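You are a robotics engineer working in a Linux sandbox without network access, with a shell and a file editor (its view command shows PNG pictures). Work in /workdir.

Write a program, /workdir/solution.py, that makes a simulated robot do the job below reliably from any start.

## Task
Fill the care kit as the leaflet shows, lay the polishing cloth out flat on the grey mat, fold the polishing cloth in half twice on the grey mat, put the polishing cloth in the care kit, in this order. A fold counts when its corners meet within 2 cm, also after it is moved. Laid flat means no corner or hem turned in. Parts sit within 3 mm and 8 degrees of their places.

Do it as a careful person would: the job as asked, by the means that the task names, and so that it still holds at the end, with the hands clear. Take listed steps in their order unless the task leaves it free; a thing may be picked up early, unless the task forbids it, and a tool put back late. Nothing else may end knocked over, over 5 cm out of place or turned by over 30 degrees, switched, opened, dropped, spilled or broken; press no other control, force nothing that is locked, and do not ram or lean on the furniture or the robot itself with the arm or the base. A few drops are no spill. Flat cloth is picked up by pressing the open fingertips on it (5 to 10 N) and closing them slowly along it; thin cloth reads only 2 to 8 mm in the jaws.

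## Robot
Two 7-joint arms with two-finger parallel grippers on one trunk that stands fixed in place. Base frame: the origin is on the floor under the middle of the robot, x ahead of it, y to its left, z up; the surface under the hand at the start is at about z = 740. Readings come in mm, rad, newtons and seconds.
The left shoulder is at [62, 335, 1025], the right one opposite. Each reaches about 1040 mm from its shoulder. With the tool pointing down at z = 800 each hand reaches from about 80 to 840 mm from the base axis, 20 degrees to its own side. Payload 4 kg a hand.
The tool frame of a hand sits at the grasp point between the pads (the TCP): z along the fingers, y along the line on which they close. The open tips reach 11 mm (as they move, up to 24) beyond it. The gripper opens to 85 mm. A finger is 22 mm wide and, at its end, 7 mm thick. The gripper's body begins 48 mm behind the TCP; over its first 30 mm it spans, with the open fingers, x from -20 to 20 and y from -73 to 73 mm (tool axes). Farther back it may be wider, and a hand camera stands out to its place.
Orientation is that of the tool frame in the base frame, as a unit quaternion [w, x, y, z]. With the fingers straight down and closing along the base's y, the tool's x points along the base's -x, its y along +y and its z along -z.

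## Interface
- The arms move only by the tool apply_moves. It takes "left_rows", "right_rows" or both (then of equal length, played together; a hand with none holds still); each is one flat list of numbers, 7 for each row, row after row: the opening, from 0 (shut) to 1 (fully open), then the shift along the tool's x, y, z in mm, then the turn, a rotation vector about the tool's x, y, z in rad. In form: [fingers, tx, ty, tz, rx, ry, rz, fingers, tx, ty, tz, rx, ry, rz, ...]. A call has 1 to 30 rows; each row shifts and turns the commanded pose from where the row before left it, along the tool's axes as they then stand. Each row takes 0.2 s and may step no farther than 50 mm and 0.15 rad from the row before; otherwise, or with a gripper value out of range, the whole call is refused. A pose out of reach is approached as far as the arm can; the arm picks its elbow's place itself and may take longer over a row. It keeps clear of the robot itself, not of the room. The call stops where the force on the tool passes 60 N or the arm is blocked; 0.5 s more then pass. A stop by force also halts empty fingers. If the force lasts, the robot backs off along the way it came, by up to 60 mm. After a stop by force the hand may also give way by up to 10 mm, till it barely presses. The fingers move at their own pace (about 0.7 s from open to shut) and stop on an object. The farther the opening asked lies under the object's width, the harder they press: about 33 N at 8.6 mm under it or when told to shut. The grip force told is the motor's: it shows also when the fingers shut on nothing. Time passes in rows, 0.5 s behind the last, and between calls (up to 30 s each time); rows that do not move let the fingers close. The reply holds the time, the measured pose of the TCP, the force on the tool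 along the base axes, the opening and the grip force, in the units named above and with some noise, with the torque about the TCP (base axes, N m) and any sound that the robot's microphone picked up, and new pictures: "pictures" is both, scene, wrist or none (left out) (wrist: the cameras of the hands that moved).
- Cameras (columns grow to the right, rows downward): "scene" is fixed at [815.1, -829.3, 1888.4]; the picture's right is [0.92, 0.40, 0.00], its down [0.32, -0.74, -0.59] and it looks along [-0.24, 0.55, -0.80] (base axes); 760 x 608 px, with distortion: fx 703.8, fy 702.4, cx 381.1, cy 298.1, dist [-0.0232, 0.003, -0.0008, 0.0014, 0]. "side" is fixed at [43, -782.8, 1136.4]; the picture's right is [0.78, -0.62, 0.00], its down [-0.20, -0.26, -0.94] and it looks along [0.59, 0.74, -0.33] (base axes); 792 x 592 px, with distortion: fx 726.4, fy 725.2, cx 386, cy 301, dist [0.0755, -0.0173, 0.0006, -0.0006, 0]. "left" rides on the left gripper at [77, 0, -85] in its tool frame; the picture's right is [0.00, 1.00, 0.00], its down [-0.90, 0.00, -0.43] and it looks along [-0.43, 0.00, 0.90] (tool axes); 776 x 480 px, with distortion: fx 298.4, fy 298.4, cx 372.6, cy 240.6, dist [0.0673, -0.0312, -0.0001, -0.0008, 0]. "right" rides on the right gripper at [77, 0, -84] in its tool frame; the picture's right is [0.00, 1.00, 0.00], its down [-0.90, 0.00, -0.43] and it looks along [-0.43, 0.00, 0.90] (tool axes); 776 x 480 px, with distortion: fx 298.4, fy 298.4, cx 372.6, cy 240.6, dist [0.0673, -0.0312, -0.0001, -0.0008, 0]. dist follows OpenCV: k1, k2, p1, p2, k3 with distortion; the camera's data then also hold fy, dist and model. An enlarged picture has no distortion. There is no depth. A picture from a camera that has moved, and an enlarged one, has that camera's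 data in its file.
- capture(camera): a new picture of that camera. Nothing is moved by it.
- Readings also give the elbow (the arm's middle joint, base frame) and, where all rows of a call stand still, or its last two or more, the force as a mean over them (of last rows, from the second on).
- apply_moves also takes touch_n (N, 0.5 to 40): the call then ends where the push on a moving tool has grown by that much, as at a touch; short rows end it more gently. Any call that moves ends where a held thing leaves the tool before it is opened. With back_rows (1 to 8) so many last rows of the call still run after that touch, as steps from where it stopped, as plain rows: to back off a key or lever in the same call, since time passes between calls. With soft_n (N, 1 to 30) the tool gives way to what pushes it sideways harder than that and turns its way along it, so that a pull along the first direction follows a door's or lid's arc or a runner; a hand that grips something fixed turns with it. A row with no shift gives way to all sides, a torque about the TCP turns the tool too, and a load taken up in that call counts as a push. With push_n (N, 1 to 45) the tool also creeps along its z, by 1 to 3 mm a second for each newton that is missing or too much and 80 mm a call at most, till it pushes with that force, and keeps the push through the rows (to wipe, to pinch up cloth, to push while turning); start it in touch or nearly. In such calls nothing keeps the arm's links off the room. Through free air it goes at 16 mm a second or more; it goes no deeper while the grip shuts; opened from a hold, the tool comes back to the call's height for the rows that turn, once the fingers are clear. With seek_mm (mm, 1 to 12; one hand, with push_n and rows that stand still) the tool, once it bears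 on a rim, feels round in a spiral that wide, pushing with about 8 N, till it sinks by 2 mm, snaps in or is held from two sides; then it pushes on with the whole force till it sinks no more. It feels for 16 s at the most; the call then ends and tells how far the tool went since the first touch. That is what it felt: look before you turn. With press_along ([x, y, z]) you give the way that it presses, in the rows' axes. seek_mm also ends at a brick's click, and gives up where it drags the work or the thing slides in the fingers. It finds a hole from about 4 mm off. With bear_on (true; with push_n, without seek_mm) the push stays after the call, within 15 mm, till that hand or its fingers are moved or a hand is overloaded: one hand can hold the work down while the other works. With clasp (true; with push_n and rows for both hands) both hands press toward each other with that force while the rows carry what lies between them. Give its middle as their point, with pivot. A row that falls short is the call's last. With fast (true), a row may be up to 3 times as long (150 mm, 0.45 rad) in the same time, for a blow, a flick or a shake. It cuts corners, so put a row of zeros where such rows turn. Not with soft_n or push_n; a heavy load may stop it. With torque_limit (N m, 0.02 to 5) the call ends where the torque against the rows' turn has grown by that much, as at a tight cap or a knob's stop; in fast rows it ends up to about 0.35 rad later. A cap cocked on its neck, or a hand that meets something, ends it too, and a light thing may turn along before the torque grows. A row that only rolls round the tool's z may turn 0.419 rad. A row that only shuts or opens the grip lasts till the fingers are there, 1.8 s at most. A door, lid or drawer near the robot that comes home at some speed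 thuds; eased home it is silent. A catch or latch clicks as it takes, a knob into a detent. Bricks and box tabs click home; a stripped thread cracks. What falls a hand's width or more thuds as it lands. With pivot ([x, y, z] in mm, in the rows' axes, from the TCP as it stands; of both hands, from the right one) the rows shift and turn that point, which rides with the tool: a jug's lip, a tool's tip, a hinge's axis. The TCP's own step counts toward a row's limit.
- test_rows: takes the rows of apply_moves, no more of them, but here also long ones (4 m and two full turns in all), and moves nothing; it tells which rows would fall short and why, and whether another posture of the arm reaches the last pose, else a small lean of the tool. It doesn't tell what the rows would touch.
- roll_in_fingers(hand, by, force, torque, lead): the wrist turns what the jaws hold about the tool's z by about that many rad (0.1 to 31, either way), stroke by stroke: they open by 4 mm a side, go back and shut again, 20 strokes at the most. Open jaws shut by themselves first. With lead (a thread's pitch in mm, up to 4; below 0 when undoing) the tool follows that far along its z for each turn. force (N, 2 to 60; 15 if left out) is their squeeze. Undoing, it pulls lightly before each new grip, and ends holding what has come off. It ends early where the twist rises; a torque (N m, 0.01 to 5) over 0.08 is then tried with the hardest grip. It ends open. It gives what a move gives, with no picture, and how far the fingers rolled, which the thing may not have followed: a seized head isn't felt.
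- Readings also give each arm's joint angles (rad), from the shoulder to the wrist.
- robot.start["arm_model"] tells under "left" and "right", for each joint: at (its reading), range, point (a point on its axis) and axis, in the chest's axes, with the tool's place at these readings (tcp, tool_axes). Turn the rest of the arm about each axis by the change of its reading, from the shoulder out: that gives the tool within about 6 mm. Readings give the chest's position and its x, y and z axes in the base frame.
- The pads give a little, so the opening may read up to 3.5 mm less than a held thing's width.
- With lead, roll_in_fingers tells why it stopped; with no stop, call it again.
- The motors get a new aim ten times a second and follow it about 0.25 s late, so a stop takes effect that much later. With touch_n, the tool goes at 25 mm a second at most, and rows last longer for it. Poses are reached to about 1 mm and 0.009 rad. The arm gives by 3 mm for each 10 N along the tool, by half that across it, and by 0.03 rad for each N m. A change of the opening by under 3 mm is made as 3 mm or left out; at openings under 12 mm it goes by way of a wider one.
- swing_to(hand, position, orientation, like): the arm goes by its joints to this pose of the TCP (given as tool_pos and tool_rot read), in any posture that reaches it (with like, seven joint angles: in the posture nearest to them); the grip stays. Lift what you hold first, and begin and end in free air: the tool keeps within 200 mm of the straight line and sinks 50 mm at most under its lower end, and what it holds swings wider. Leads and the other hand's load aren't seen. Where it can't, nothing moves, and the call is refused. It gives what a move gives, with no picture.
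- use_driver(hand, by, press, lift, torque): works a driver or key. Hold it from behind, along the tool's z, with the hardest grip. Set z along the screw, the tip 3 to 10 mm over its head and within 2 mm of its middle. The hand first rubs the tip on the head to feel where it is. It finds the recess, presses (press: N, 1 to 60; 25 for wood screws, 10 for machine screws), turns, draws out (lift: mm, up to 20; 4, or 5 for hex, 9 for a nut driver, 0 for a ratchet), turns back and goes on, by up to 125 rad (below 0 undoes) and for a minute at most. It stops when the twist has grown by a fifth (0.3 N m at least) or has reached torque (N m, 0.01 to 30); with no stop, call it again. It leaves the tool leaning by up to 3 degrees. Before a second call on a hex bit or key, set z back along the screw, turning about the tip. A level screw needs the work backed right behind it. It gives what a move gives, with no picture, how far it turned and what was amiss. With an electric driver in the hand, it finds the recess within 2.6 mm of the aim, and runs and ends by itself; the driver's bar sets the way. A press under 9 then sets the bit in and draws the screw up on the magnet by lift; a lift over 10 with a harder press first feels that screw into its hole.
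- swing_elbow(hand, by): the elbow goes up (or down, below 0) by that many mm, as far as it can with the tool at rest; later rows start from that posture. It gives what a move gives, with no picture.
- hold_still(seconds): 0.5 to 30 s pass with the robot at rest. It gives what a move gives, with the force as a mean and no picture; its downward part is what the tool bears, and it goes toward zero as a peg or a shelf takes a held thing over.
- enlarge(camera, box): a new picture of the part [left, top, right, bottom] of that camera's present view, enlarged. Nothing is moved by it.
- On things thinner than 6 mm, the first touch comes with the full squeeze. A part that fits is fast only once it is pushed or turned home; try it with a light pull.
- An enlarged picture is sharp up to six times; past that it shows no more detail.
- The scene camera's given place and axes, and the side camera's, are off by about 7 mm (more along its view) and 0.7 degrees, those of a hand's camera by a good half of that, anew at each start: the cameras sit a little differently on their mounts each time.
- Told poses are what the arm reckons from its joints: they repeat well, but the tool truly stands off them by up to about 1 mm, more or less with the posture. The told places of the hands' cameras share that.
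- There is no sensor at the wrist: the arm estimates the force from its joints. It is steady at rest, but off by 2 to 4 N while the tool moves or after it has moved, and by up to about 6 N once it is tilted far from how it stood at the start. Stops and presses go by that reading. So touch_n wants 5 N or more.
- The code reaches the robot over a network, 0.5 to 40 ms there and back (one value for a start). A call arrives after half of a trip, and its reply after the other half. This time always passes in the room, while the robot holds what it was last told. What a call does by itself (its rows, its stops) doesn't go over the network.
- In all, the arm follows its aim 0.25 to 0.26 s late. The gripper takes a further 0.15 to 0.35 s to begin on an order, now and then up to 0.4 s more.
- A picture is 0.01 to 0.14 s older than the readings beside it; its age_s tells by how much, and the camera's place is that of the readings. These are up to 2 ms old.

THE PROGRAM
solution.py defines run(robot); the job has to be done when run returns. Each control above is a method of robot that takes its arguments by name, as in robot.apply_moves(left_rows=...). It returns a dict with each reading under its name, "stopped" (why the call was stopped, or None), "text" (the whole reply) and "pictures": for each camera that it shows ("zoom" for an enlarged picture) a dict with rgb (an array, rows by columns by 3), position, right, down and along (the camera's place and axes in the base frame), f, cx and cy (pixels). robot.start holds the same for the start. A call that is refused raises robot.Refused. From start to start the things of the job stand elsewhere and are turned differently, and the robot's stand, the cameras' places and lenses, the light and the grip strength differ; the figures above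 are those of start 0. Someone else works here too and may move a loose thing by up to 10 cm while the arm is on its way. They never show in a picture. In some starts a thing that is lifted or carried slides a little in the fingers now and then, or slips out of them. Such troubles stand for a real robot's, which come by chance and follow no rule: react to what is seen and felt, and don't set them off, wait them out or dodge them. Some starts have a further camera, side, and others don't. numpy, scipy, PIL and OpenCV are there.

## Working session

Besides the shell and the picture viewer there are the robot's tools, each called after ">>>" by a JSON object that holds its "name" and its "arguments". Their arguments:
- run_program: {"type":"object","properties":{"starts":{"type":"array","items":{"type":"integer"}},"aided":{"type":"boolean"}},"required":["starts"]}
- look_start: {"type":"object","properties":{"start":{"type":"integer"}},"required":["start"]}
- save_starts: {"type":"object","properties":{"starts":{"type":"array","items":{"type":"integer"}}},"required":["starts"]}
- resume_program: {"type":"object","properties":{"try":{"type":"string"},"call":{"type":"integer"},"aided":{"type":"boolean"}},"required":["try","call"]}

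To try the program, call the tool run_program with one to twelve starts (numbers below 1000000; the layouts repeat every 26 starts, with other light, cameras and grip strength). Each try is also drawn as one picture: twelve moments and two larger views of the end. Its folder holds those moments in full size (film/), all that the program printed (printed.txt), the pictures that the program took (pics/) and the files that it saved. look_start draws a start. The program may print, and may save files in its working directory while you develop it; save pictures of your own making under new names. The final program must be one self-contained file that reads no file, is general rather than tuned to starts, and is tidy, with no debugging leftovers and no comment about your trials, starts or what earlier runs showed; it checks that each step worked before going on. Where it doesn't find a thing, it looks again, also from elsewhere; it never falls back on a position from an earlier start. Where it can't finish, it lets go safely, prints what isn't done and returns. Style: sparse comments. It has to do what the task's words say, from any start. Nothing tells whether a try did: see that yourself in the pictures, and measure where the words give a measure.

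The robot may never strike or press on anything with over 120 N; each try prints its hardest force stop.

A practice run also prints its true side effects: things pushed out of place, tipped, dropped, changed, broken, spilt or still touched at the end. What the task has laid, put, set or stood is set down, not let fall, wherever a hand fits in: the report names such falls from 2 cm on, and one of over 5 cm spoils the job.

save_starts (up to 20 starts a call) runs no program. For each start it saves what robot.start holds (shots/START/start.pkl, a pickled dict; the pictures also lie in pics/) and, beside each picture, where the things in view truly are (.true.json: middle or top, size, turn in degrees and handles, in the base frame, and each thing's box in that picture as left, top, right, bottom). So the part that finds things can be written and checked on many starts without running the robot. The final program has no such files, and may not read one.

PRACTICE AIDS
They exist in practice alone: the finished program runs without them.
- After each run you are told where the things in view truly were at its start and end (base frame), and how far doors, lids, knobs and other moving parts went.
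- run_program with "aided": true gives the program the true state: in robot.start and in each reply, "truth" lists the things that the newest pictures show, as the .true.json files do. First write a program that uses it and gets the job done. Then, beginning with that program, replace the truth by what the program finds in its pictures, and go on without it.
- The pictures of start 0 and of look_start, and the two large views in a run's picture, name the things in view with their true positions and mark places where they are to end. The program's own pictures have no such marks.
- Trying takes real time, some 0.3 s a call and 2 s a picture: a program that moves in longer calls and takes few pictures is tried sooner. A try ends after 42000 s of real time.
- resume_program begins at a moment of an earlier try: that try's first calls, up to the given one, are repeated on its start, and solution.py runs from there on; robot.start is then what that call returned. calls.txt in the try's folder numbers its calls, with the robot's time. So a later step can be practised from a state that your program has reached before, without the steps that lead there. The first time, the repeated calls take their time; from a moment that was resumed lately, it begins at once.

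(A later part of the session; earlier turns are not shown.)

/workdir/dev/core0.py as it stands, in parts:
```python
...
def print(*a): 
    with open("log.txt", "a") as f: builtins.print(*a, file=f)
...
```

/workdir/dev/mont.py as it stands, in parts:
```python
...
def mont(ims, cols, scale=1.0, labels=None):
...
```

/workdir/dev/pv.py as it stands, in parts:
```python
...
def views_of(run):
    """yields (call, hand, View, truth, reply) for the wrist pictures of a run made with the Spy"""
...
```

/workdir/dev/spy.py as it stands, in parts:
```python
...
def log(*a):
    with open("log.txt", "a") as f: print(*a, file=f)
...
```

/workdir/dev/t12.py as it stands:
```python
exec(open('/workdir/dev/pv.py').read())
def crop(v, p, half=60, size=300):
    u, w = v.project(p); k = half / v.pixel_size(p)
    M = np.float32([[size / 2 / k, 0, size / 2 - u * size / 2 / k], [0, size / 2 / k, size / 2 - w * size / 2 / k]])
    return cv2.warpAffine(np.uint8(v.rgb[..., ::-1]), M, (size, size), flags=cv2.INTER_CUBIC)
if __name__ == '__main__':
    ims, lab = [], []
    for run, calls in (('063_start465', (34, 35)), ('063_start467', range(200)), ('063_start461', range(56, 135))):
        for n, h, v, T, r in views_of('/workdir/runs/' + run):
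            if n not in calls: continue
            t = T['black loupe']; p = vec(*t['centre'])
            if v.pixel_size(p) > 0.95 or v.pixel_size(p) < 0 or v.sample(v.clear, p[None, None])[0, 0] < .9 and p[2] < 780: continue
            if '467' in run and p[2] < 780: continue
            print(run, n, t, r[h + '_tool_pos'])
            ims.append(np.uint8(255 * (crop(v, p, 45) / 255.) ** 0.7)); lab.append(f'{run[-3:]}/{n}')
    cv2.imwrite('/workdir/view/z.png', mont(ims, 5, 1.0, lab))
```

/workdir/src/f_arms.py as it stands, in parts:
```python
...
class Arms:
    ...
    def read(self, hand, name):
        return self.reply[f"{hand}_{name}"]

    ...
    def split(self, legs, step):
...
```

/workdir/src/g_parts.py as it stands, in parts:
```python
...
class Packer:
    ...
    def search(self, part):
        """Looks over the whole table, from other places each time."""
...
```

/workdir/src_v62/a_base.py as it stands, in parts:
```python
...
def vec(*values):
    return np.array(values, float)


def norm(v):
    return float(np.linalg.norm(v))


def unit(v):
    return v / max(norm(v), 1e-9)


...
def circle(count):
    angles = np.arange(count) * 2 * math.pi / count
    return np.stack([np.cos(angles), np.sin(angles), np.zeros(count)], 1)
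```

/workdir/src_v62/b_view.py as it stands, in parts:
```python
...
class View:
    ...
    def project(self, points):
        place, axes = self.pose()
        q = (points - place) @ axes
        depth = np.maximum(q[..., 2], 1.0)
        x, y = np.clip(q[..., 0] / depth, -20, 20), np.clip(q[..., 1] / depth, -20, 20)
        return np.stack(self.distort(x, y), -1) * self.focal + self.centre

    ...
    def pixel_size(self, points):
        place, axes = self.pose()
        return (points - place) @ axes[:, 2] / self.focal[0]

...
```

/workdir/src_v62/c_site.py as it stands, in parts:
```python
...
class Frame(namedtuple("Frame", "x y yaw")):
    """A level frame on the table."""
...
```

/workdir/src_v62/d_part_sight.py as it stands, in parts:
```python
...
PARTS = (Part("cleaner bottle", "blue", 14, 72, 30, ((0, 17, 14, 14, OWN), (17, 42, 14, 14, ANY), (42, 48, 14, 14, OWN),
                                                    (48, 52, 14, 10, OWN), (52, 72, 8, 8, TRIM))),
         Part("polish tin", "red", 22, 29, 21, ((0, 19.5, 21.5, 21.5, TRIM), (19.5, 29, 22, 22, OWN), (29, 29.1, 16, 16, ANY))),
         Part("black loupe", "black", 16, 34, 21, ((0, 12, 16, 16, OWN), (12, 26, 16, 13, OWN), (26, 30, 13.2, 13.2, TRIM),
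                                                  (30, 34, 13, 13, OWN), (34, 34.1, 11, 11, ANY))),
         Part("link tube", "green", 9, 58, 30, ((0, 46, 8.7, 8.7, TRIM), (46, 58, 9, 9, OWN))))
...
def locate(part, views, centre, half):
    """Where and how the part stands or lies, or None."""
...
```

```bash
cd /workdir; cat > dev/cases.py <<'EOF'
__name__ = 'x'; exec(open('/workdir/dev/t12.py').read())
def cases(runs='064*'):
    for run in sorted(glob.glob('/workdir/runs/' + runs)):
        if run[-3:] in ('469', '478', '479'): continue
        V = list(views_of(run)); txt = open(run + '/log.txt').read()
        mat, kit = [Frame(*eval(x, {'np': np})) for x in re.search(r'frames (\[.*?\]) (\[.*?\])', txt).groups()]
        for m in re.finditer(r'CASE (\w+) (\d+) (\d+) ', txt):
            part = next(p for p in PARTS if p.colour == m[1]); vs = [x for x in V if int(m[2]) < x[0] <= int(m[3])]
            yield run[-3:], part, [x[2] for x in vs], vs[-1][3][part.name], mat, kit
        a, b = map(int, re.search(r'SWEEP (\d+) (\d+)', txt).groups()); vs = [x for x in V if a < x[0] <= b]
        yield run[-3:], None, [x[2] for x in vs], vs[-1][3], mat, kit
EOF
cat > /tmp/a.py <<'EOF'
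exec(open('/workdir/dev/cases.py').read())
ims, lab = [], []
for s, part, vs, t, mat, kit in sorted([c for c in cases() if c[1]], key=lambda c: c[1].colour):
    if t['tilt'] < 10 and t['centre'][1] > mat.y + 200: continue
    for v in vs[:2]:
        ims.append(np.uint8(255 * (crop(v, vec(*t['centre']), 55, 195) / 255.) ** 0.8)); lab.append(f"{s} {t['tilt']}")
cv2.imwrite('/workdir/view/z.png', mont(ims, 8, 1.0, lab)); print(len(ims), t)
EOF
python /tmp/a.py
```

```text
62 {'name': 'polish tin', 'centre': [657.0, -54.0, 757.0], 'size': [44.0, 44.0, 29.0], 'yaw': -22.0, 'tilt': 175, 'foot_top_z': [741.0, 773.0]}
```

View /workdir/view/z.png

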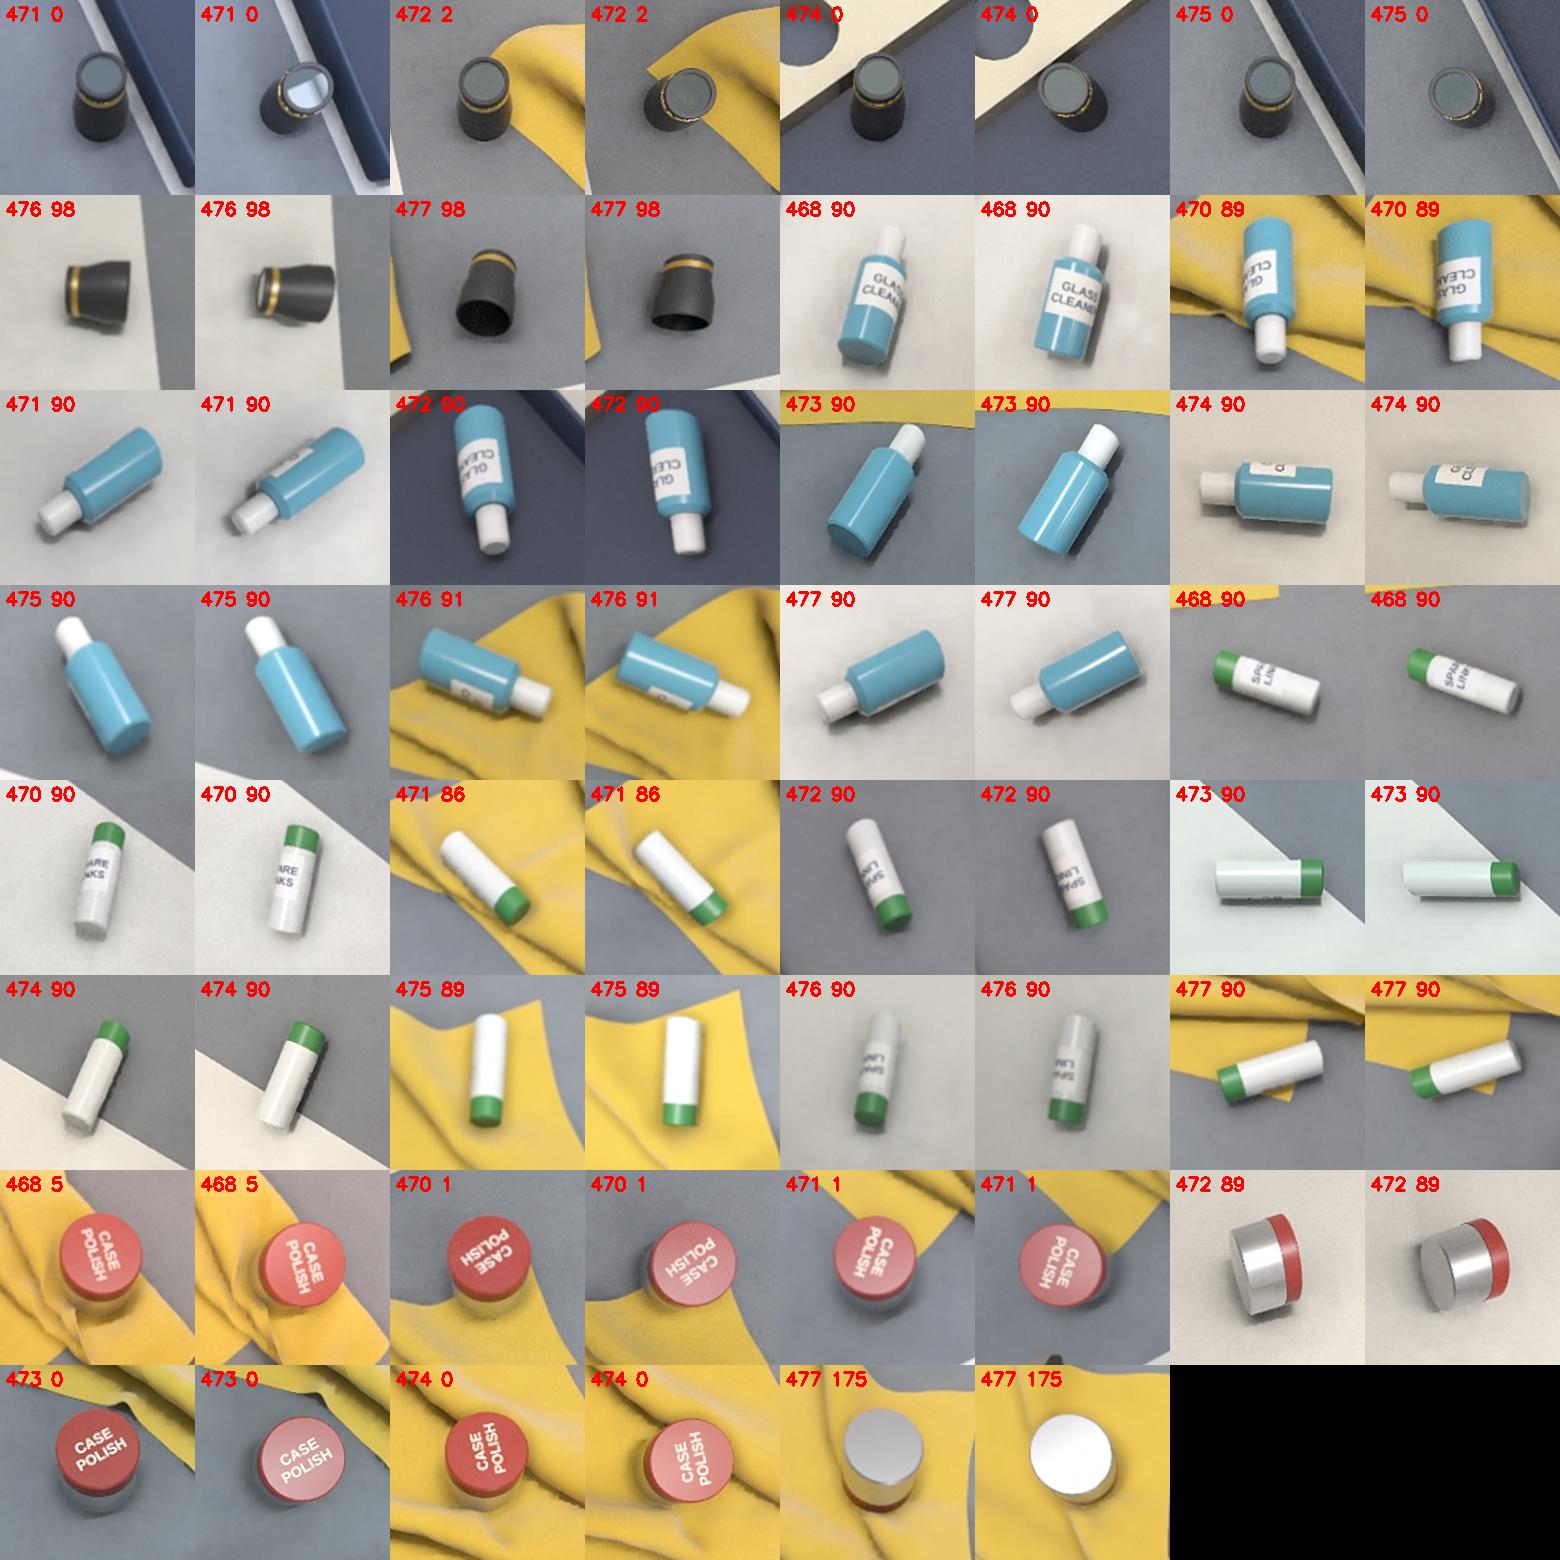

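```bash
cd /workdir; cat > dev/t13.py <<'EOF'
exec(open('/workdir/dev/cases.py').read())
import time
def near_cases():
    out = [c for c in cases() if c[1]]
    V = list(views_of('/workdir/runs/063_start461'))
    for a in (58, 67, 71, 74, 101, 109, 112, 120, 128):
        vs = [x for x in V if x[0] in (a, a + 1)]; out.append((f'461/{a}', PARTS[2], [x[2] for x in vs], vs[-1][3]['black loupe'], Frame(665, 90, 0), Frame(757, -232, 0)))
    return sorted(out, key=lambda c: c[1].colour)
def overlay(v, part, s, c, size=156, half=50):
    im = np.uint8(255 * (crop(v, c, half, size) / 255.) ** 0.8)
    if s is None: return im
    u = v.project(c); k = size / 2 / (half / v.pixel_size(c))
    side = unit(np.cross(s.axis, vec(.6, .7, .39))); ring = circle(24) @ np.array([side, np.cross(s.axis, side), s.axis])
    for h, r, col in ((0, part.bands[0][2], (0, 0, 255)), (part.height, [b for b in part.bands if b[1] == part.height][0][3], (0, 255, 0))):
        cv2.polylines(im, [np.int32(((v.project(s.foot + s.axis * h + ring * r) - u) * k + size / 2) * 16)], True, col, 1, cv2.LINE_AA, 4)
    return im
def one(i):
    s, part, vs, t, mat, kit = CASES[i]; c = vec(*t['centre']); t0 = time.process_time()
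    f = locate(part, vs[:N], c + vec(15, -20, 0), (130, 130)); dt = time.process_time() - t0
    if f is None: return f"{s} {part.colour} NONE tilt {t['tilt']} BAD", overlay(vs[1], part, f, c)
    e = f.foot + f.axis * part.height / 2 - c; tilt = math.degrees(math.acos(np.clip(f.axis[2], -1, 1)))
    return f"{s} {part.colour} err={np.round(e, 1)} tilt={tilt:.0f}/{t['tilt']} s={f.score:.2f} {dt:.1f}s " + 'BAD' * bool(norm(e) > 5.5 or abs(tilt - t['tilt']) > 12), overlay(vs[1], part, f, c)
if sys.argv[0].endswith('t13.py'):
    import multiprocessing as mp
    cv2.setNumThreads(1); N = int(sys.argv[1]); CASES = [c for c in near_cases() if len(sys.argv) < 3 or c[1].colour in sys.argv[2:]]
    sys.modules['x'] = sys.modules['__main__']
    R = mp.Pool(2).map(one, range(len(CASES)))
    for r in R: print(r[0])
    print(sum('BAD' in r[0] for r in R), 'bad of', len(R))
    cv2.imwrite('/workdir/view/z.png', mont([r[1] for r in R], 9, 1.0, [r[0].split()[0] for r in R]))
EOF
OMP_NUM_THREADS=1 OPENBLAS_NUM_THREADS=1 python dev/t13.py 3
```

```text
470 black err=[-1.7  0.5  0. ] tilt=0/0 s=0.77 0.8s 
471 black err=[-0.9 -1.4  0.6] tilt=0/0 s=0.60 4.8s 
472 black err=[-0.6  3.  -1. ] tilt=0/2 s=0.60 3.9s 
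473 black err=[-0.8  0.2  1.1] tilt=0/0 s=0.80 0.8s 
474 black err=[58.2  7.4  0.8] tilt=124/0 s=0.60 5.3s BAD
475 black err=[-0.2 -0.1  0. ] tilt=0/0 s=0.51 4.8s 
476 black err=[ 1.  -5.7  3.5] tilt=99/98 s=0.59 3.2s BAD
477 black err=[-1.1  0.8  2.6] tilt=96/98 s=0.76 1.3s 
461/58 black err=[-1.7 -0.4  2.6] tilt=96/98 s=0.67 1.2s 
461/67 black err=[-10.6   4.    3.7] tilt=173/98 s=0.56 3.7s BAD
461/71 black err=[-3.1  5.8  4.4] tilt=103/98 s=0.61 3.3s BAD
461/74 black err=[-10.7   3.1   1.3] tilt=91/98 s=0.55 4.1s BAD
461/101 black err=[-1.8  5.5  2.9] tilt=97/98 s=0.56 3.1s BAD
461/109 black err=[-0.5  6.5  5.8] tilt=105/98 s=0.57 3.9s BAD
461/112 black err=[-1.8  4.4  3.2] tilt=98/98 s=0.57 4.0s BAD
461/120 black err=[-3.8 -0.5  1.3] tilt=91/98 s=0.73 1.2s 
461/128 black err=[-4.   1.8  2.1] tilt=86/98 s=0.65 3.8s 
468 blue err=[-0.1 -0.7  0. ] tilt=90/90 s=0.81 2.1s 
470 blue err=[-3.2 -0.1  0.1] tilt=88/89 s=0.84 2.0s 
471 blue err=[-0.4  0.7  0. ] tilt=90/90 s=0.91 2.0s 
472 blue err=[ 43.8 -23.9   0.7] tilt=99/90 s=0.53 1.7s BAD
473 blue err=[-1.7 -0.3  1.4] tilt=90/90 s=0.92 2.0s 
474 blue err=[-1.   2.9  0. ] tilt=90/90 s=0.89 1.8s 
475 blue err=[-1.1  1.1  3. ] tilt=92/90 s=0.89 2.1s 
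476 blue err=[42.8 11.4  3.8] tilt=96/91 s=0.53 1.7s BAD
477 blue err=[ 0.6 -0.6  0. ] tilt=90/90 s=0.86 1.9s 
468 green NONE tilt 90 BAD
470 green NONE tilt 90 BAD
471 green NONE tilt 86 BAD
472 green err=[ 1.2 -0.1  1.2] tilt=92/90 s=0.88 1.6s 
473 green NONE tilt 90 BAD
474 green NONE tilt 90 BAD
475 green NONE tilt 89 BAD
476 green NONE tilt 90 BAD
477 green NONE tilt 90 BAD
468 red err=[ 0.2 -1.4 -3.5] tilt=0/5 s=0.82 0.6s 
470 red err=[-0.4 -0.  -0.5] tilt=0/1 s=0.87 0.6s 
471 red err=[ 1.2  1.1 -0.5] tilt=0/1 s=0.90 0.6s 
472 red err=[-0.   2.8  0.6] tilt=93/89 s=0.87 1.6s 
473 red err=[-0.7  0.3  0.5] tilt=0/0 s=0.92 0.6s 
474 red err=[-0.1  2.1 -0.5] tilt=0/0 s=0.84 0.6s 
476 red err=[0.8 0.3 0.5] tilt=0/0 s=0.87 0.6s 
477 red NONE tilt 175 BAD
19 bad of 43
```

View /workdir/view/z.png

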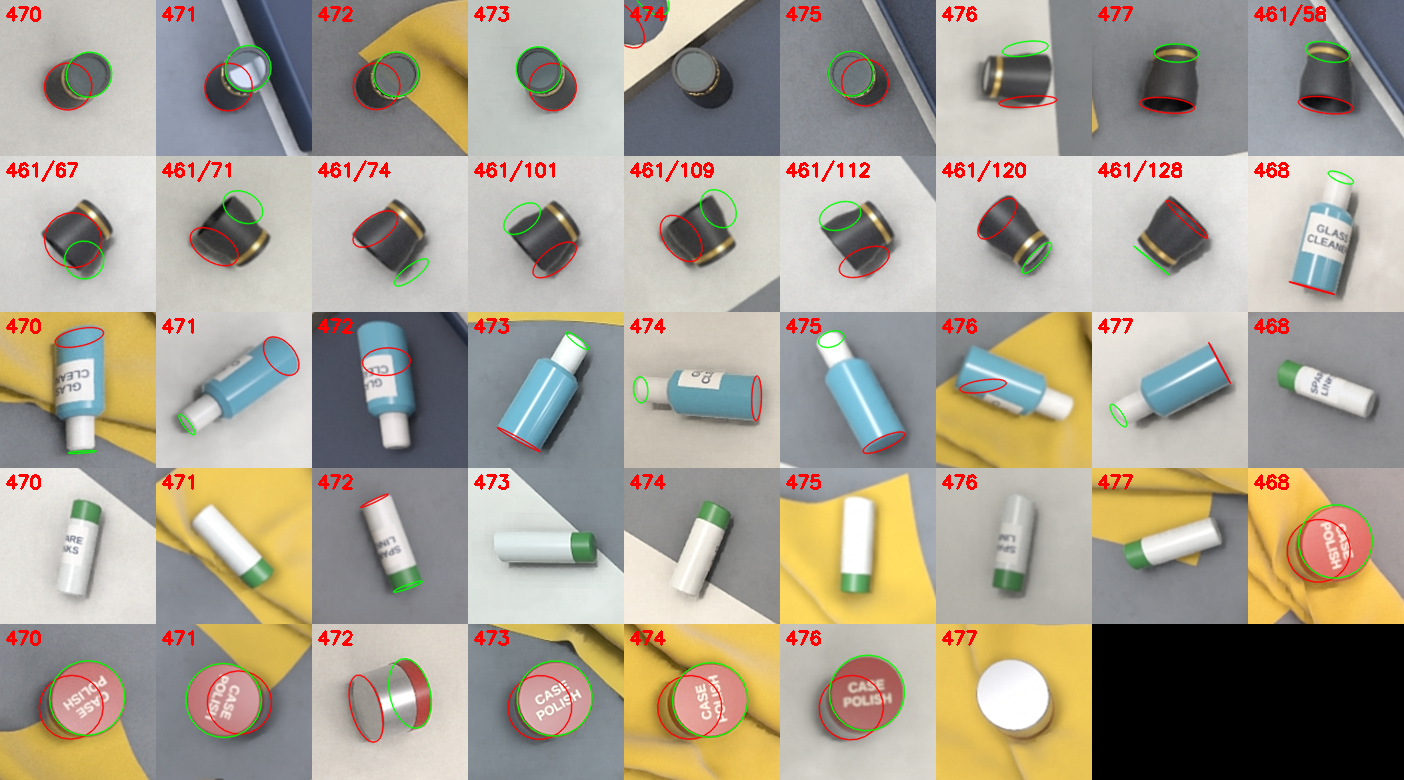

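```bash
cd /workdir && wc -l src/*.py && cat src/a_base.py src/b_view.py
```

```text
   68 src/a_base.py
   88 src/b_view.py
  150 src/c_site.py
  159 src/d_part_sight.py
  103 src/e_cloth_sight.py
  196 src/f_arms.py
  291 src/g_parts.py
  421 src/h_cloth.py
   43 src/i_run.py
 1519 total
"""Fill the care kit, spread the polishing cloth, fold it twice and lay it in the kit."""
import contextlib
import math
import re
from collections import namedtuple

import cv2
import numpy as np
from scipy import ndimage
from scipy.optimize import least_squares, minimize
from scipy.spatial.transform import Rotation

HANDS = ("left", "right")
SIDE = {"left": 1, "right": -1}
TABLE = 740.0
UP = np.array([0.0, 0.0, 1.0])


class Trouble(Exception):
    """A step that could not be done."""


def vec(*values):
    return np.array(values, float)


def norm(v):
    return float(np.linalg.norm(v))


def unit(v):
    return v / max(norm(v), 1e-9)


def level(p, z=0.0):
    return vec(p[0], p[1], z)


def heading(degrees):
    return vec(math.cos(math.radians(degrees)), math.sin(math.radians(degrees)), 0)


def bearing(v):
    return math.degrees(math.atan2(v[1], v[0]))


def wrap(angle, period=360):
    return (angle + period / 2) % period - period / 2


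def turn(axis, degrees):
    return Rotation.from_rotvec(unit(axis) * math.radians(degrees)).as_matrix()


def aim(azimuth=0.0, lean=0.0):
    """Tool axes with the camera on the azimuth side and the fingers leaning that way."""
    return Rotation.from_euler("ZY", [azimuth, -lean], degrees=True).as_matrix() @ np.diag([1.0, -1.0, -1.0])


def tip_length(width):
    return math.sqrt(57.15 ** 2 - (width / 2 - 6) ** 2) - 32.83


def circle(count):
    angles = np.arange(count) * 2 * math.pi / count
    return np.stack([np.cos(angles), np.sin(angles), np.zeros(count)], 1)


# ---------------------------------------------------------------- pictures

class View:
    """A picture with its camera; `mount` is the camera's (shared, refined) mounting error."""

    def __init__(self, picture, mount, tool=None):
        self.rgb = np.asarray(picture["rgb"], np.float32)
        self.focal = vec(picture["f"], picture.get("fy", picture["f"]))
        self.centre = vec(picture["cx"], picture["cy"])
        self.dist = vec(*picture.get("dist", [0] * 5))
        self.told_place = vec(*picture["position"])
        self.told_axes = np.array([picture[k] for k in ("right", "down", "along")], float).T
        self.mount = mount
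        self.clear = np.ones(self.rgb.shape[:2], np.float32)
        if tool is not None:
            self.hide_hand(*tool)

    def pose(self, mount=None):
        mount = self.mount if mount is None else mount
        return (self.told_place + self.told_axes @ mount[:3],
                self.told_axes @ Rotation.from_rotvec(mount[3:] / 300).as_matrix())

    def distort(self, x, y):
        k1, k2, p1, p2, k3 = self.dist
        r2 = np.minimum(x * x + y * y, 2.6)
        gain = 1 + r2 * (k1 + r2 * (k2 + r2 * k3))
        return (x * gain + 2 * p1 * x * y + p2 * (r2 + 2 * x * x),
                y * gain + p1 * (r2 + 2 * y * y) + 2 * p2 * x * y)

    def project(self, points):
        place, axes = self.pose()
        q = (points - place) @ axes
        depth = np.maximum(q[..., 2], 1.0)
        x, y = np.clip(q[..., 0] / depth, -20, 20), np.clip(q[..., 1] / depth, -20, 20)
        return np.stack(self.distort(x, y), -1) * self.focal + self.centre

    def rays(self, pixels):
        seen = (pixels - self.centre) / self.focal
        ideal = seen.copy()
        for _ in range(12):
            ideal += seen - np.stack(self.distort(ideal[..., 0], ideal[..., 1]), -1)
        return np.concatenate([ideal, np.ones_like(ideal[..., :1])], -1)

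    def hit(self, rays, z, mount=None):
        place, axes = self.pose(mount)
        way = rays @ axes.T
        return place + way * ((z - place[2]) / np.minimum(way[..., 2], -1e-3))[..., None]

    def pixel_size(self, points):
        place, axes = self.pose()
        return (points - place) @ axes[:, 2] / self.focal[0]

    def sample(self, image, points):
        """Values of an image of this view at a 2-D array of points in the room."""
        uv = self.project(points).astype(np.float32)
        return cv2.remap(image, uv[..., 0], uv[..., 1], cv2.INTER_LINEAR, borderValue=0)

    def hide(self, corners):
        outline = cv2.convexHull(np.clip(self.project(corners), -3000, 3000).astype(np.int32))
        cv2.fillConvexPoly(self.clear, outline, 0.0)

    def hide_hand(self, place, axes, width):
        tip, half = tip_length(width), width / 2
        boxes = [(22, -45, 45, -75, -50)]
        for s in (1, -1):
            boxes += [(13, s * (half - 1.5), s * (half + 10), tip - 42, tip + 1.5),
                      (16, s * (half - 1.5), s * (half + 20), tip - 62, tip - 36),
                      (18, s * max(half - 18, 0), s * (half + 30), -75, tip - 54)]
        for x, y0, y1, z0, z1 in boxes:
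            self.hide(place + np.array([[a, b, c] for a in (-x, x) for b in (y0, y1) for c in (z0, z1)]) @ axes.T)


class Chart:
    """A level grid of points; rows run along `yaw`, columns to the left of it."""

    def __init__(self, centre, half, cell, yaw=0.0):
        self.cell, self.ahead, self.left = cell, heading(yaw), heading(yaw + 90)
        self.origin = centre - self.ahead * half[0] - self.left * half[1]
        self.points = self.place(*np.mgrid[:int(2 * half[0] / cell) + 1, :int(2 * half[1] / cell) + 1])

    def place(self, row, col):
        return self.origin + self.cell * (np.multiply.outer(row, self.ahead) + np.multiply.outer(col, self.left))


def peak(image):
    return np.unravel_index(np.argmax(image), image.shape)
```

```bash
cd /workdir && cat src/c_site.py src/d_part_sight.py
```

```text
# ---------------------------------------------------------------- mat, kit, calibration

MAT_HALF = 200.0
INSERT_TOP, INSERT_HALF = TABLE + 20, (38.0, 108.0)
KIT_FLOOR, KIT_RIM = TABLE + 5, TABLE + 26
SOCKETS = np.array([[0, 81.5, 14.5], [0, 25.7, 22.5], [0, -34.0, 16.5], [0, -83.8, 9.5]])   # x, y, radius


class Frame(namedtuple("Frame", "x y yaw")):
    """A level frame on the table."""

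    def at(self, x=0.0, y=0.0, z=TABLE):
        return vec(self.x, self.y, z) + heading(self.yaw) * x + heading(self.yaw + 90) * y

    def local(self, points):
        d = points - vec(self.x, self.y, 0)
        return np.stack([d @ heading(self.yaw), d @ heading(self.yaw + 90)], -1)


def find_mat(views):
    """The grey square: the place where all sides step up to the brighter table."""
    best, n = (0, None), 100
    for yaw in range(-20, 21, 2):
        chart = Chart(vec(640, 0, TABLE), (480, 560), MAT_HALF * 2 / n, yaw)
        score = 0
        for view in views:
            tone = np.log(view.sample(view.rgb.max(2), chart.points) + 10)
            clear = cv2.erode(view.sample(view.clear, chart.points), np.ones((5, 5))) > 0.99
            for axis in (0, 1):
                step = (np.roll(tone, -2, axis) - np.roll(tone, 2, axis)) * clear
                down, up = (ndimage.uniform_filter1d(1.0 * ((s > 0.18) & (s < 0.8)), n - 6, 1 - axis) for s in (-step, step))
                score += np.roll(down, n // 2, axis) + np.roll(up, -n // 2, axis) * (0.4, 1)[axis]
        score = ndimage.gaussian_filter(score, 2.5)
        score = score[n // 2:-n // 2, n // 2:-n // 2] / len(views)
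        if score.max() > best[0]:
            row, col = peak(score)
            best = score.max(), Frame(*chart.place(row + n // 2, col + n // 2)[:2], yaw)
    return best[1] if best[0] > 0.7 else None


def find_kit(view, near, half, yaws=range(-30, 31, 5), empty=range(4)):
    """The light insert with its dark, empty sockets in the dark tray."""
    cell = 2.0
    x, y = np.mgrid[-90:INSERT_HALF[0] + 25:cell, -INSERT_HALF[1] - 24:INSERT_HALF[1] + 25:cell]
    model = np.float32((abs(x) < INSERT_HALF[0]) & (abs(y) < INSERT_HALF[1]))
    model[(x > INSERT_HALF[0] + 6) | (abs(y) > INSERT_HALF[1] + 6)] = 0.7
    for i, (sx, sy, radius) in enumerate(SOCKETS):
        model[np.hypot(x - sx, y - sy) < radius] = 0 if i in empty else 0.4
    model = cv2.GaussianBlur(model, (0, 0), 1)
    layers, best = np.dstack([view.rgb[..., :2].min(2), view.clear]), (0, None)
    for yaw in yaws:
        chart = Chart(level(near, INSERT_TOP), (half[0] + 90, half[1] + 132), cell, yaw)
        tone, clear = np.moveaxis(view.sample(layers, chart.points), 2, 0)
        tone = np.where(clear > 0.99, tone, np.float32(0.7 * layers[..., 0].mean()))
        score = cv2.matchTemplate(tone + np.float32(np.indices(tone.shape).sum(0) % 2), model, cv2.TM_CCOEFF_NORMED)
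        if score.max() > best[0]:
            row, col = peak(score)
            best = score.max(), Frame(*chart.place(row - x[0, 0] / cell, col - y[0, 0] / cell)[:2], yaw)
    return best[1] if best[0] > 0.55 else None


def mat_outline():
    """Edge points with their normals, which point to the brighter side; the leaflet may hide the far edge."""
    along = np.arange(-175, 176, 10.0)[:, None]
    normals = np.repeat(circle(4)[1:], len(along), 0)
    return normals * MAT_HALF + np.tile(along, (3, 1)) * np.cross(UP, normals) + UP * TABLE, normals


def kit_outline(empty=range(4)):
    along = np.arange(-95, 96, 6.0)[:, None] * vec(0, 1, 0)
    points, normals = [along + vec(-INSERT_HALF[0], 0, 0)], [np.tile(vec(1, 0, 0), (len(along), 1))]
    for x, y, radius in SOCKETS[list(empty)]:
        normals.append(circle(int(radius * 1.6)))
        points.append(vec(x, y, 0) + normals[-1] * radius)
    return np.vstack(points) + UP * INSERT_TOP, np.vstack(normals)


def trace_edges(view, frame, outline, span):
    """Looks for the dark-to-bright step along each normal; gives the rays to those found."""
    axes = turn(UP, frame.yaw)
    points, normals = outline[0] @ axes.T + frame.at(z=0), outline[1] @ axes.T
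    size = view.pixel_size(points)
    pitch = np.maximum(size / 2, span / 24)
    steps = np.arange(-30, 31)
    line = points[:, None] + normals[:, None] * (pitch[:, None] * steps)[..., None]
    tone = view.sample(view.rgb[..., 0], line)
    slope = ndimage.gaussian_filter1d(tone, 1.6, axis=1, order=1)
    reach = np.ceil(span / pitch)[:, None]
    k = np.argmax(np.where(abs(steps) <= reach, slope, -1e3), 1)
    rows = np.arange(len(k))
    a, b, c = (slope[rows, k + i] for i in (-1, 0, 1))
    dark, bright = tone[rows, k - 4], tone[rows, k + 4]
    clear = np.where(abs(steps) <= reach + 4, view.sample(view.clear, line), 1).min(1) > 0.99
    good = clear & (size > 0) & (b > a) & (b >= c) & (bright > 1.2 * dark + 5)
    offset = (steps[k] + (a - c) / np.minimum(2 * (a - 2 * b + c), -1e-6)) * pitch
    found = points + normals * offset[:, None]
    return view.rays(view.project(found[good])), outline[0][good], outline[1][good], size[good]


def edge_errors(view, frame, edges, mount=None):
    rays, points, normals, size = edges
    seen = frame.local(view.hit(rays, points[:, 2], mount))
    return ((seen - points[:, :2]) * normals[:, :2]).sum(1) / size


def calibrate(views, mounts, mat, kit):
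    """Fits the mat, the kit and both hand cameras' mounting errors to the edges in all views."""
    outlines = mat_outline(), kit_outline()
    x = vec(*mounts["left"], *mounts["right"], *mat, *kit, 0, 0)
    for spans in ((26, 10), (14, 7), (8, 5), (4, 2.5), (3, 2)):
        frames = Frame(*x[12:15]), Frame(*x[15:18])
        traces = [(HANDS.index(hand), view, i, trace_edges(view, frames[i], outlines[i], spans[i]))
                  for hand, view in views for i in (0, 1)]

        def errors(x):
            found = [edge_errors(view, Frame(*x[12 + 3 * i:15 + 3 * i]), edges, x[6 * h:6 * h + 6]) - x[18 + i] * (spans[0] < 5)
                     for h, view, i, edges in traces]
            return np.concatenate(found + [x[:12] / 6, x[18:]])

        fit = least_squares(errors, x, loss="cauchy", f_scale=spans[0] / 9, max_nfev=30)
        x = fit.x
        mounts["left"][:], mounts["right"][:] = x[:6], x[6:12]
    return Frame(*x[12:15]), Frame(*x[15:18]), float(np.median(abs(fit.fun)))


def fit_kit(views, guess, empty):
    """The kit's frame near the guess, or None if the insert's edge and the empty sockets are not there."""
    outline, kit = kit_outline(empty), guess
    for span in (7, 3, 2):
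        traces = [(view, trace_edges(view, kit, outline, span)) for view in views]

        def errors(x):
            return np.concatenate([edge_errors(view, Frame(*x), edges) for view, edges in traces] + [(x - guess) / 4])

        kit = Frame(*least_squares(errors, vec(*kit), loss="cauchy", f_scale=span / 3).x)
    found = np.concatenate([edges[2] for _, edges in traces])
    across = abs(outline[1][:, 1]) > 0.5
    return kit if len(found) > 20 and (abs(found[:, 1]) > 0.5).sum() >= 0.4 * across.sum() else None


def track_kit(views, kit, empty):
    """The kit is loose, so it is sought anew if it is not where it was."""
    found = fit_kit(views, kit, empty) if len(empty) else None
    for view in views:
        if found is None:
            guess = find_kit(view, kit.at(), (130, 130), kit.yaw + np.arange(-24, 25, 4), empty)
            found = guess and fit_kit(views, guess, empty)
    return found


# ---------------------------------------------------------------- seeing the parts

OWN, TRIM, ANY = 1, 2, 3        # a band shows the part's own colour, its trim, or either

Part = namedtuple("Part", "name colour radius height grip bands")       # bands: from, to, lower and upper radius, kind
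Sighting = namedtuple("Sighting", "foot axis score")

PARTS = (Part("cleaner bottle", "blue", 14, 72, 30, ((0, 17, 14, 14, OWN), (17, 42, 14, 14, ANY), (42, 48, 14, 14, OWN),
                                                    (48, 52, 14, 10, OWN), (52, 72, 8, 8, TRIM))),
         Part("polish tin", "red", 22, 29, 21, ((0, 19.5, 21.5, 21.5, TRIM), (19.5, 29, 22, 22, OWN), (29, 29.1, 16, 16, ANY))),
         Part("black loupe", "black", 16, 34, 21, ((0, 12, 16, 16, OWN), (12, 26, 16, 13, OWN), (26, 30, 13.2, 13.2, TRIM),
                                                  (30, 34, 13, 13, OWN), (34, 34.1, 11, 11, ANY))),
         Part("link tube", "green", 9, 58, 30, ((0, 46, 8.7, 8.7, TRIM), (46, 58, 9, 9, OWN))))
LENS = Part("loupe's lens", "grey", 11, 34, 21, ((31, 31.1, 11, 11, OWN),))
RING = Part("loupe's ring", "gold", 13, 34, 21, ((26, 30, 13.2, 13.2, OWN), (30, 34, 13, 13, TRIM)))


def ramp(values, low, high):
    return np.clip((values - low) / (high - low), 0, 1).astype(np.float32)


def share(values, mask):
    return values[mask].sum() / (mask.sum() + 1)


def evidence(view, part, near):
    """Two maps: how much each pixel looks like the part's own colour, and like its trim."""
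    rgb = cv2.GaussianBlur(view.rgb, (0, 0), 0.7)
    grey = rgb[(rgb.min(2) > 0.72 * rgb.max(2)) & (rgb.max(2) > 70) & (rgb.max(2) < 245)]
    if len(grey):
        white = np.median(grey / grey.mean(1, keepdims=True), 0)
        rgb = rgb / white
    (r, g, b), top = np.moveaxis(rgb, 2, 0), rgb.max(2) + 10
    scale = 1 / max(view.pixel_size(near), 0.25)
    if part.colour in ("black", "gold"):
        ground = cv2.morphologyEx(top, cv2.MORPH_CLOSE, np.ones((int(24 * scale) * 2 + 1,) * 2))
        own = ramp(1 - top / ground, 0.2, 0.45) * ramp(-abs(b - r) / top, -0.3, -0.2)
        gold = ramp(yellowness(rgb), 0.1, 0.3) * cv2.dilate(own, np.ones((int(4 * scale) * 2 + 1,) * 2))
        return (own, gold) if part.colour == "black" else (gold, 0 * own)
    own = {"blue": ramp(np.minimum(g - r - 0.35 * (b - r), 0.35 * (b - r)) / top, 0.02, 0.08),
           "red": ramp((r - g - abs(g - b)) / top, 0.1, 0.26), "green": ramp((g - np.maximum(r, b)) / top, 0.06, 0.24),
           "grey": ramp(np.log(np.minimum(top, b + 10)), 3.4, 5)}[part.colour]
    edges = np.hypot(*np.gradient(np.log(top))) * scale
    return own, ramp(cv2.GaussianBlur(edges, (0, 0), 2.5 * scale), 0.005, 0.05)


def mark_height(part):
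    bands = [band for band in part.bands if band[4] == OWN]
    return (bands[0][0] + bands[-1][1]) / 2


def sink(part, axis):
    """How far the part reaches below the middle of its foot."""
    return part.radius * math.hypot(*axis[:2]) - min(0, part.height * axis[2])


class Matcher:
    """Scores poses of a part near a point by drawing it into the views."""

    def __init__(self, part, views, maps, point, border=5):
        self.part, self.windows = part, []
        for view, (own, trim) in zip(views, maps):
            (u, v), size = view.project(point), view.pixel_size(point)
            if size > 0 and view.sample(view.clear, point[None, None])[0, 0] > 0.99:
                half, margin = (part.radius + 48) / max(size, 0.25), np.ones((int(border / max(size, 0.25)) * 2 + 1,) * 2)
                box = np.s_[max(int(v - half), 0):int(v + half), max(int(u - half), 0):int(u + half)]
                self.windows.append((view, vec(box[1].start, box[0].start), margin, view.clear[box] > 0.99, own[box], trim[box]))

    def score(self, foot, axis):
        side = unit(np.cross(axis, vec(0.6, 0.7, 0.39)))
        ring, bands = circle(24) @ np.array([side, np.cross(axis, side), axis]), np.array(self.part.bands)
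        rings = foot + bands[:, :2, None, None] * axis + bands[:, 2:4, None, None] * ring
        scores = []
        for view, origin, margin, clear, own, trim in self.windows:
            drawn, pixels = np.zeros(clear.shape, np.uint8), np.int32((view.project(rings) - origin) * 16)
            along = (view.pose()[0] - foot) @ axis
            for i in np.argsort(-abs(bands[:, 0] - along) - abs(bands[:, 1] - along) + 1e-3 * bands[:, 0] * np.sign(along - bands[:, 0])):
                cv2.fillConvexPoly(drawn, cv2.convexHull(pixels[i].reshape(-1, 2)), int(bands[i, 4]), cv2.LINE_4, 4)
            mine, second = (drawn == OWN) & clear, (drawn == TRIM) & clear
            around = (cv2.dilate(drawn & OWN, margin) > (drawn & OWN)) & clear
            scores.append(0.85 * (share(own, mine) - share(own, around)) + 0.15 * share(trim, second))
        return sum(scores) / max(len(scores), 1)

    def fit(self, mark, axis, freedom=3):
        """Refines the coloured middle's x and y, then z, then the axis; a part rests on or above the table."""
        def pose(x):
            x = np.pad(x, (0, 6 - freedom))
            way = Rotation.from_rotvec(x[3:] / 20).apply(axis)
            foot = mark + x[:3] - way * mark_height(self.part)
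            return foot + UP * max(0, TABLE + sink(self.part, way) - foot[2]), way

        def cost(x):
            foot, way = pose(x)
            return 0.002 * (foot[2] - sink(self.part, way) - TABLE) - self.score(foot, way)

        fit = minimize(cost, np.zeros(freedom), method="Nelder-Mead", options={
            "initial_simplex": np.eye(freedom + 1, freedom) * 4 - 0.5, "xatol": 0.15, "fatol": 0.003, "maxfev": 50 * freedom})
        return Sighting(*pose(fit.x), -fit.fun)


def candidates(part, views, maps, centre, half, count=5):
    """Points in the room at which two views or more show a patch of the part's colour."""
    chart, best, heights = Chart(level(centre), half, 3.0), 0, 0
    holes = [np.ones((int(11 / max(view.pixel_size(level(centre, TABLE)), 0.5)) * 2 + 1,) * 2) for view in views]
    layers = [np.dstack([cv2.morphologyEx(own, cv2.MORPH_CLOSE, hole), view.clear]) for view, (own, _), hole in zip(views, maps, holes)]
    for z in TABLE + np.arange(10, 70, 10):
        seen = np.array([view.sample(layer, chart.points + UP * z) for view, layer in zip(views, layers)])
        patch = np.sort(seen[..., 0] * (seen[..., 1] > 0.99), 0)[-2]
        score = cv2.GaussianBlur(patch, (0, 0), part.radius / 4.5) - cv2.GaussianBlur(patch, (0, 0), part.radius / 1.8)
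        heights, best = np.where(score > best, z, heights), np.maximum(score, best)
    rows, cols = np.nonzero((best == ndimage.maximum_filter(best, 13)) & (best > 0.08))
    order = np.argsort(-best[rows, cols])[:count]
    return [chart.place(row, col) + UP * heights[row, col] for row, col in zip(rows[order], cols[order])]


def locate(part, views, centre, half):
    """Where and how the part stands or lies, or None."""
    maps = [evidence(view, part, level(centre, TABLE + 20)) for view in views]
    best = Sighting(None, None, 0.0)
    for mark in candidates(part, views, maps, centre, half):
        matcher = Matcher(part, views, maps, mark)
        found = matcher.fit(mark, UP)
        if found.score < 0.75:
            mark = found.foot + UP * mark_height(part)
            ways = sorted([*circle(16), -UP], key=lambda way: -matcher.score(mark - way * mark_height(part), way))
            other = max((matcher.fit(mark, way, 6) for way in ways[:4]), key=lambda s: s.score)
            if other.score > found.score + 0.05 and other.axis[2] < 0.7:
                found = other
        best = max(best, found, key=lambda s: s.score)
        if best.score > 0.65:
            break
    return best if best.score > 0.4 else None


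def telltale(part, for_black):
    """What shows of a part among dark fingers or sockets: all above the insert, but of the black loupe only a bright detail."""
    depth = INSERT_TOP - KIT_FLOOR
    bands = [(max(band[0], depth), *band[1:]) for band in part.bands if band[1] > depth]
    return for_black if part.colour == "black" else part._replace(bands=bands)


def foot_in_hand(part, view, foot, ahead):
    """Where the held part's foot is, near where it is due."""
    model = telltale(part, LENS)
    rise = UP * mark_height(model)
    matcher = Matcher(model, [view], [evidence(view, model, foot + rise)], foot + rise, 2)
    start = max((foot + ahead * shift for shift in range(-12, 13)), key=lambda place: matcher.score(place, UP))
    return matcher.fit(start + rise, UP, 2).foot


def is_seated(part, views, foot):
    """The part stands upright in the socket whose floor is at the foot."""
    model = telltale(part, RING)
    mark = foot + UP * mark_height(model)
    found = Matcher(model, views, [evidence(view, model, mark) for view in views], mark, 2).fit(mark, UP)
    is_seated.last = found.foot - foot, round(found.score, 2)
    return found.score > (0.13 if model is RING else 0.4) and norm(level(found.foot - foot)) < 5 and abs(found.foot[2] - foot[2]) < 6
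```

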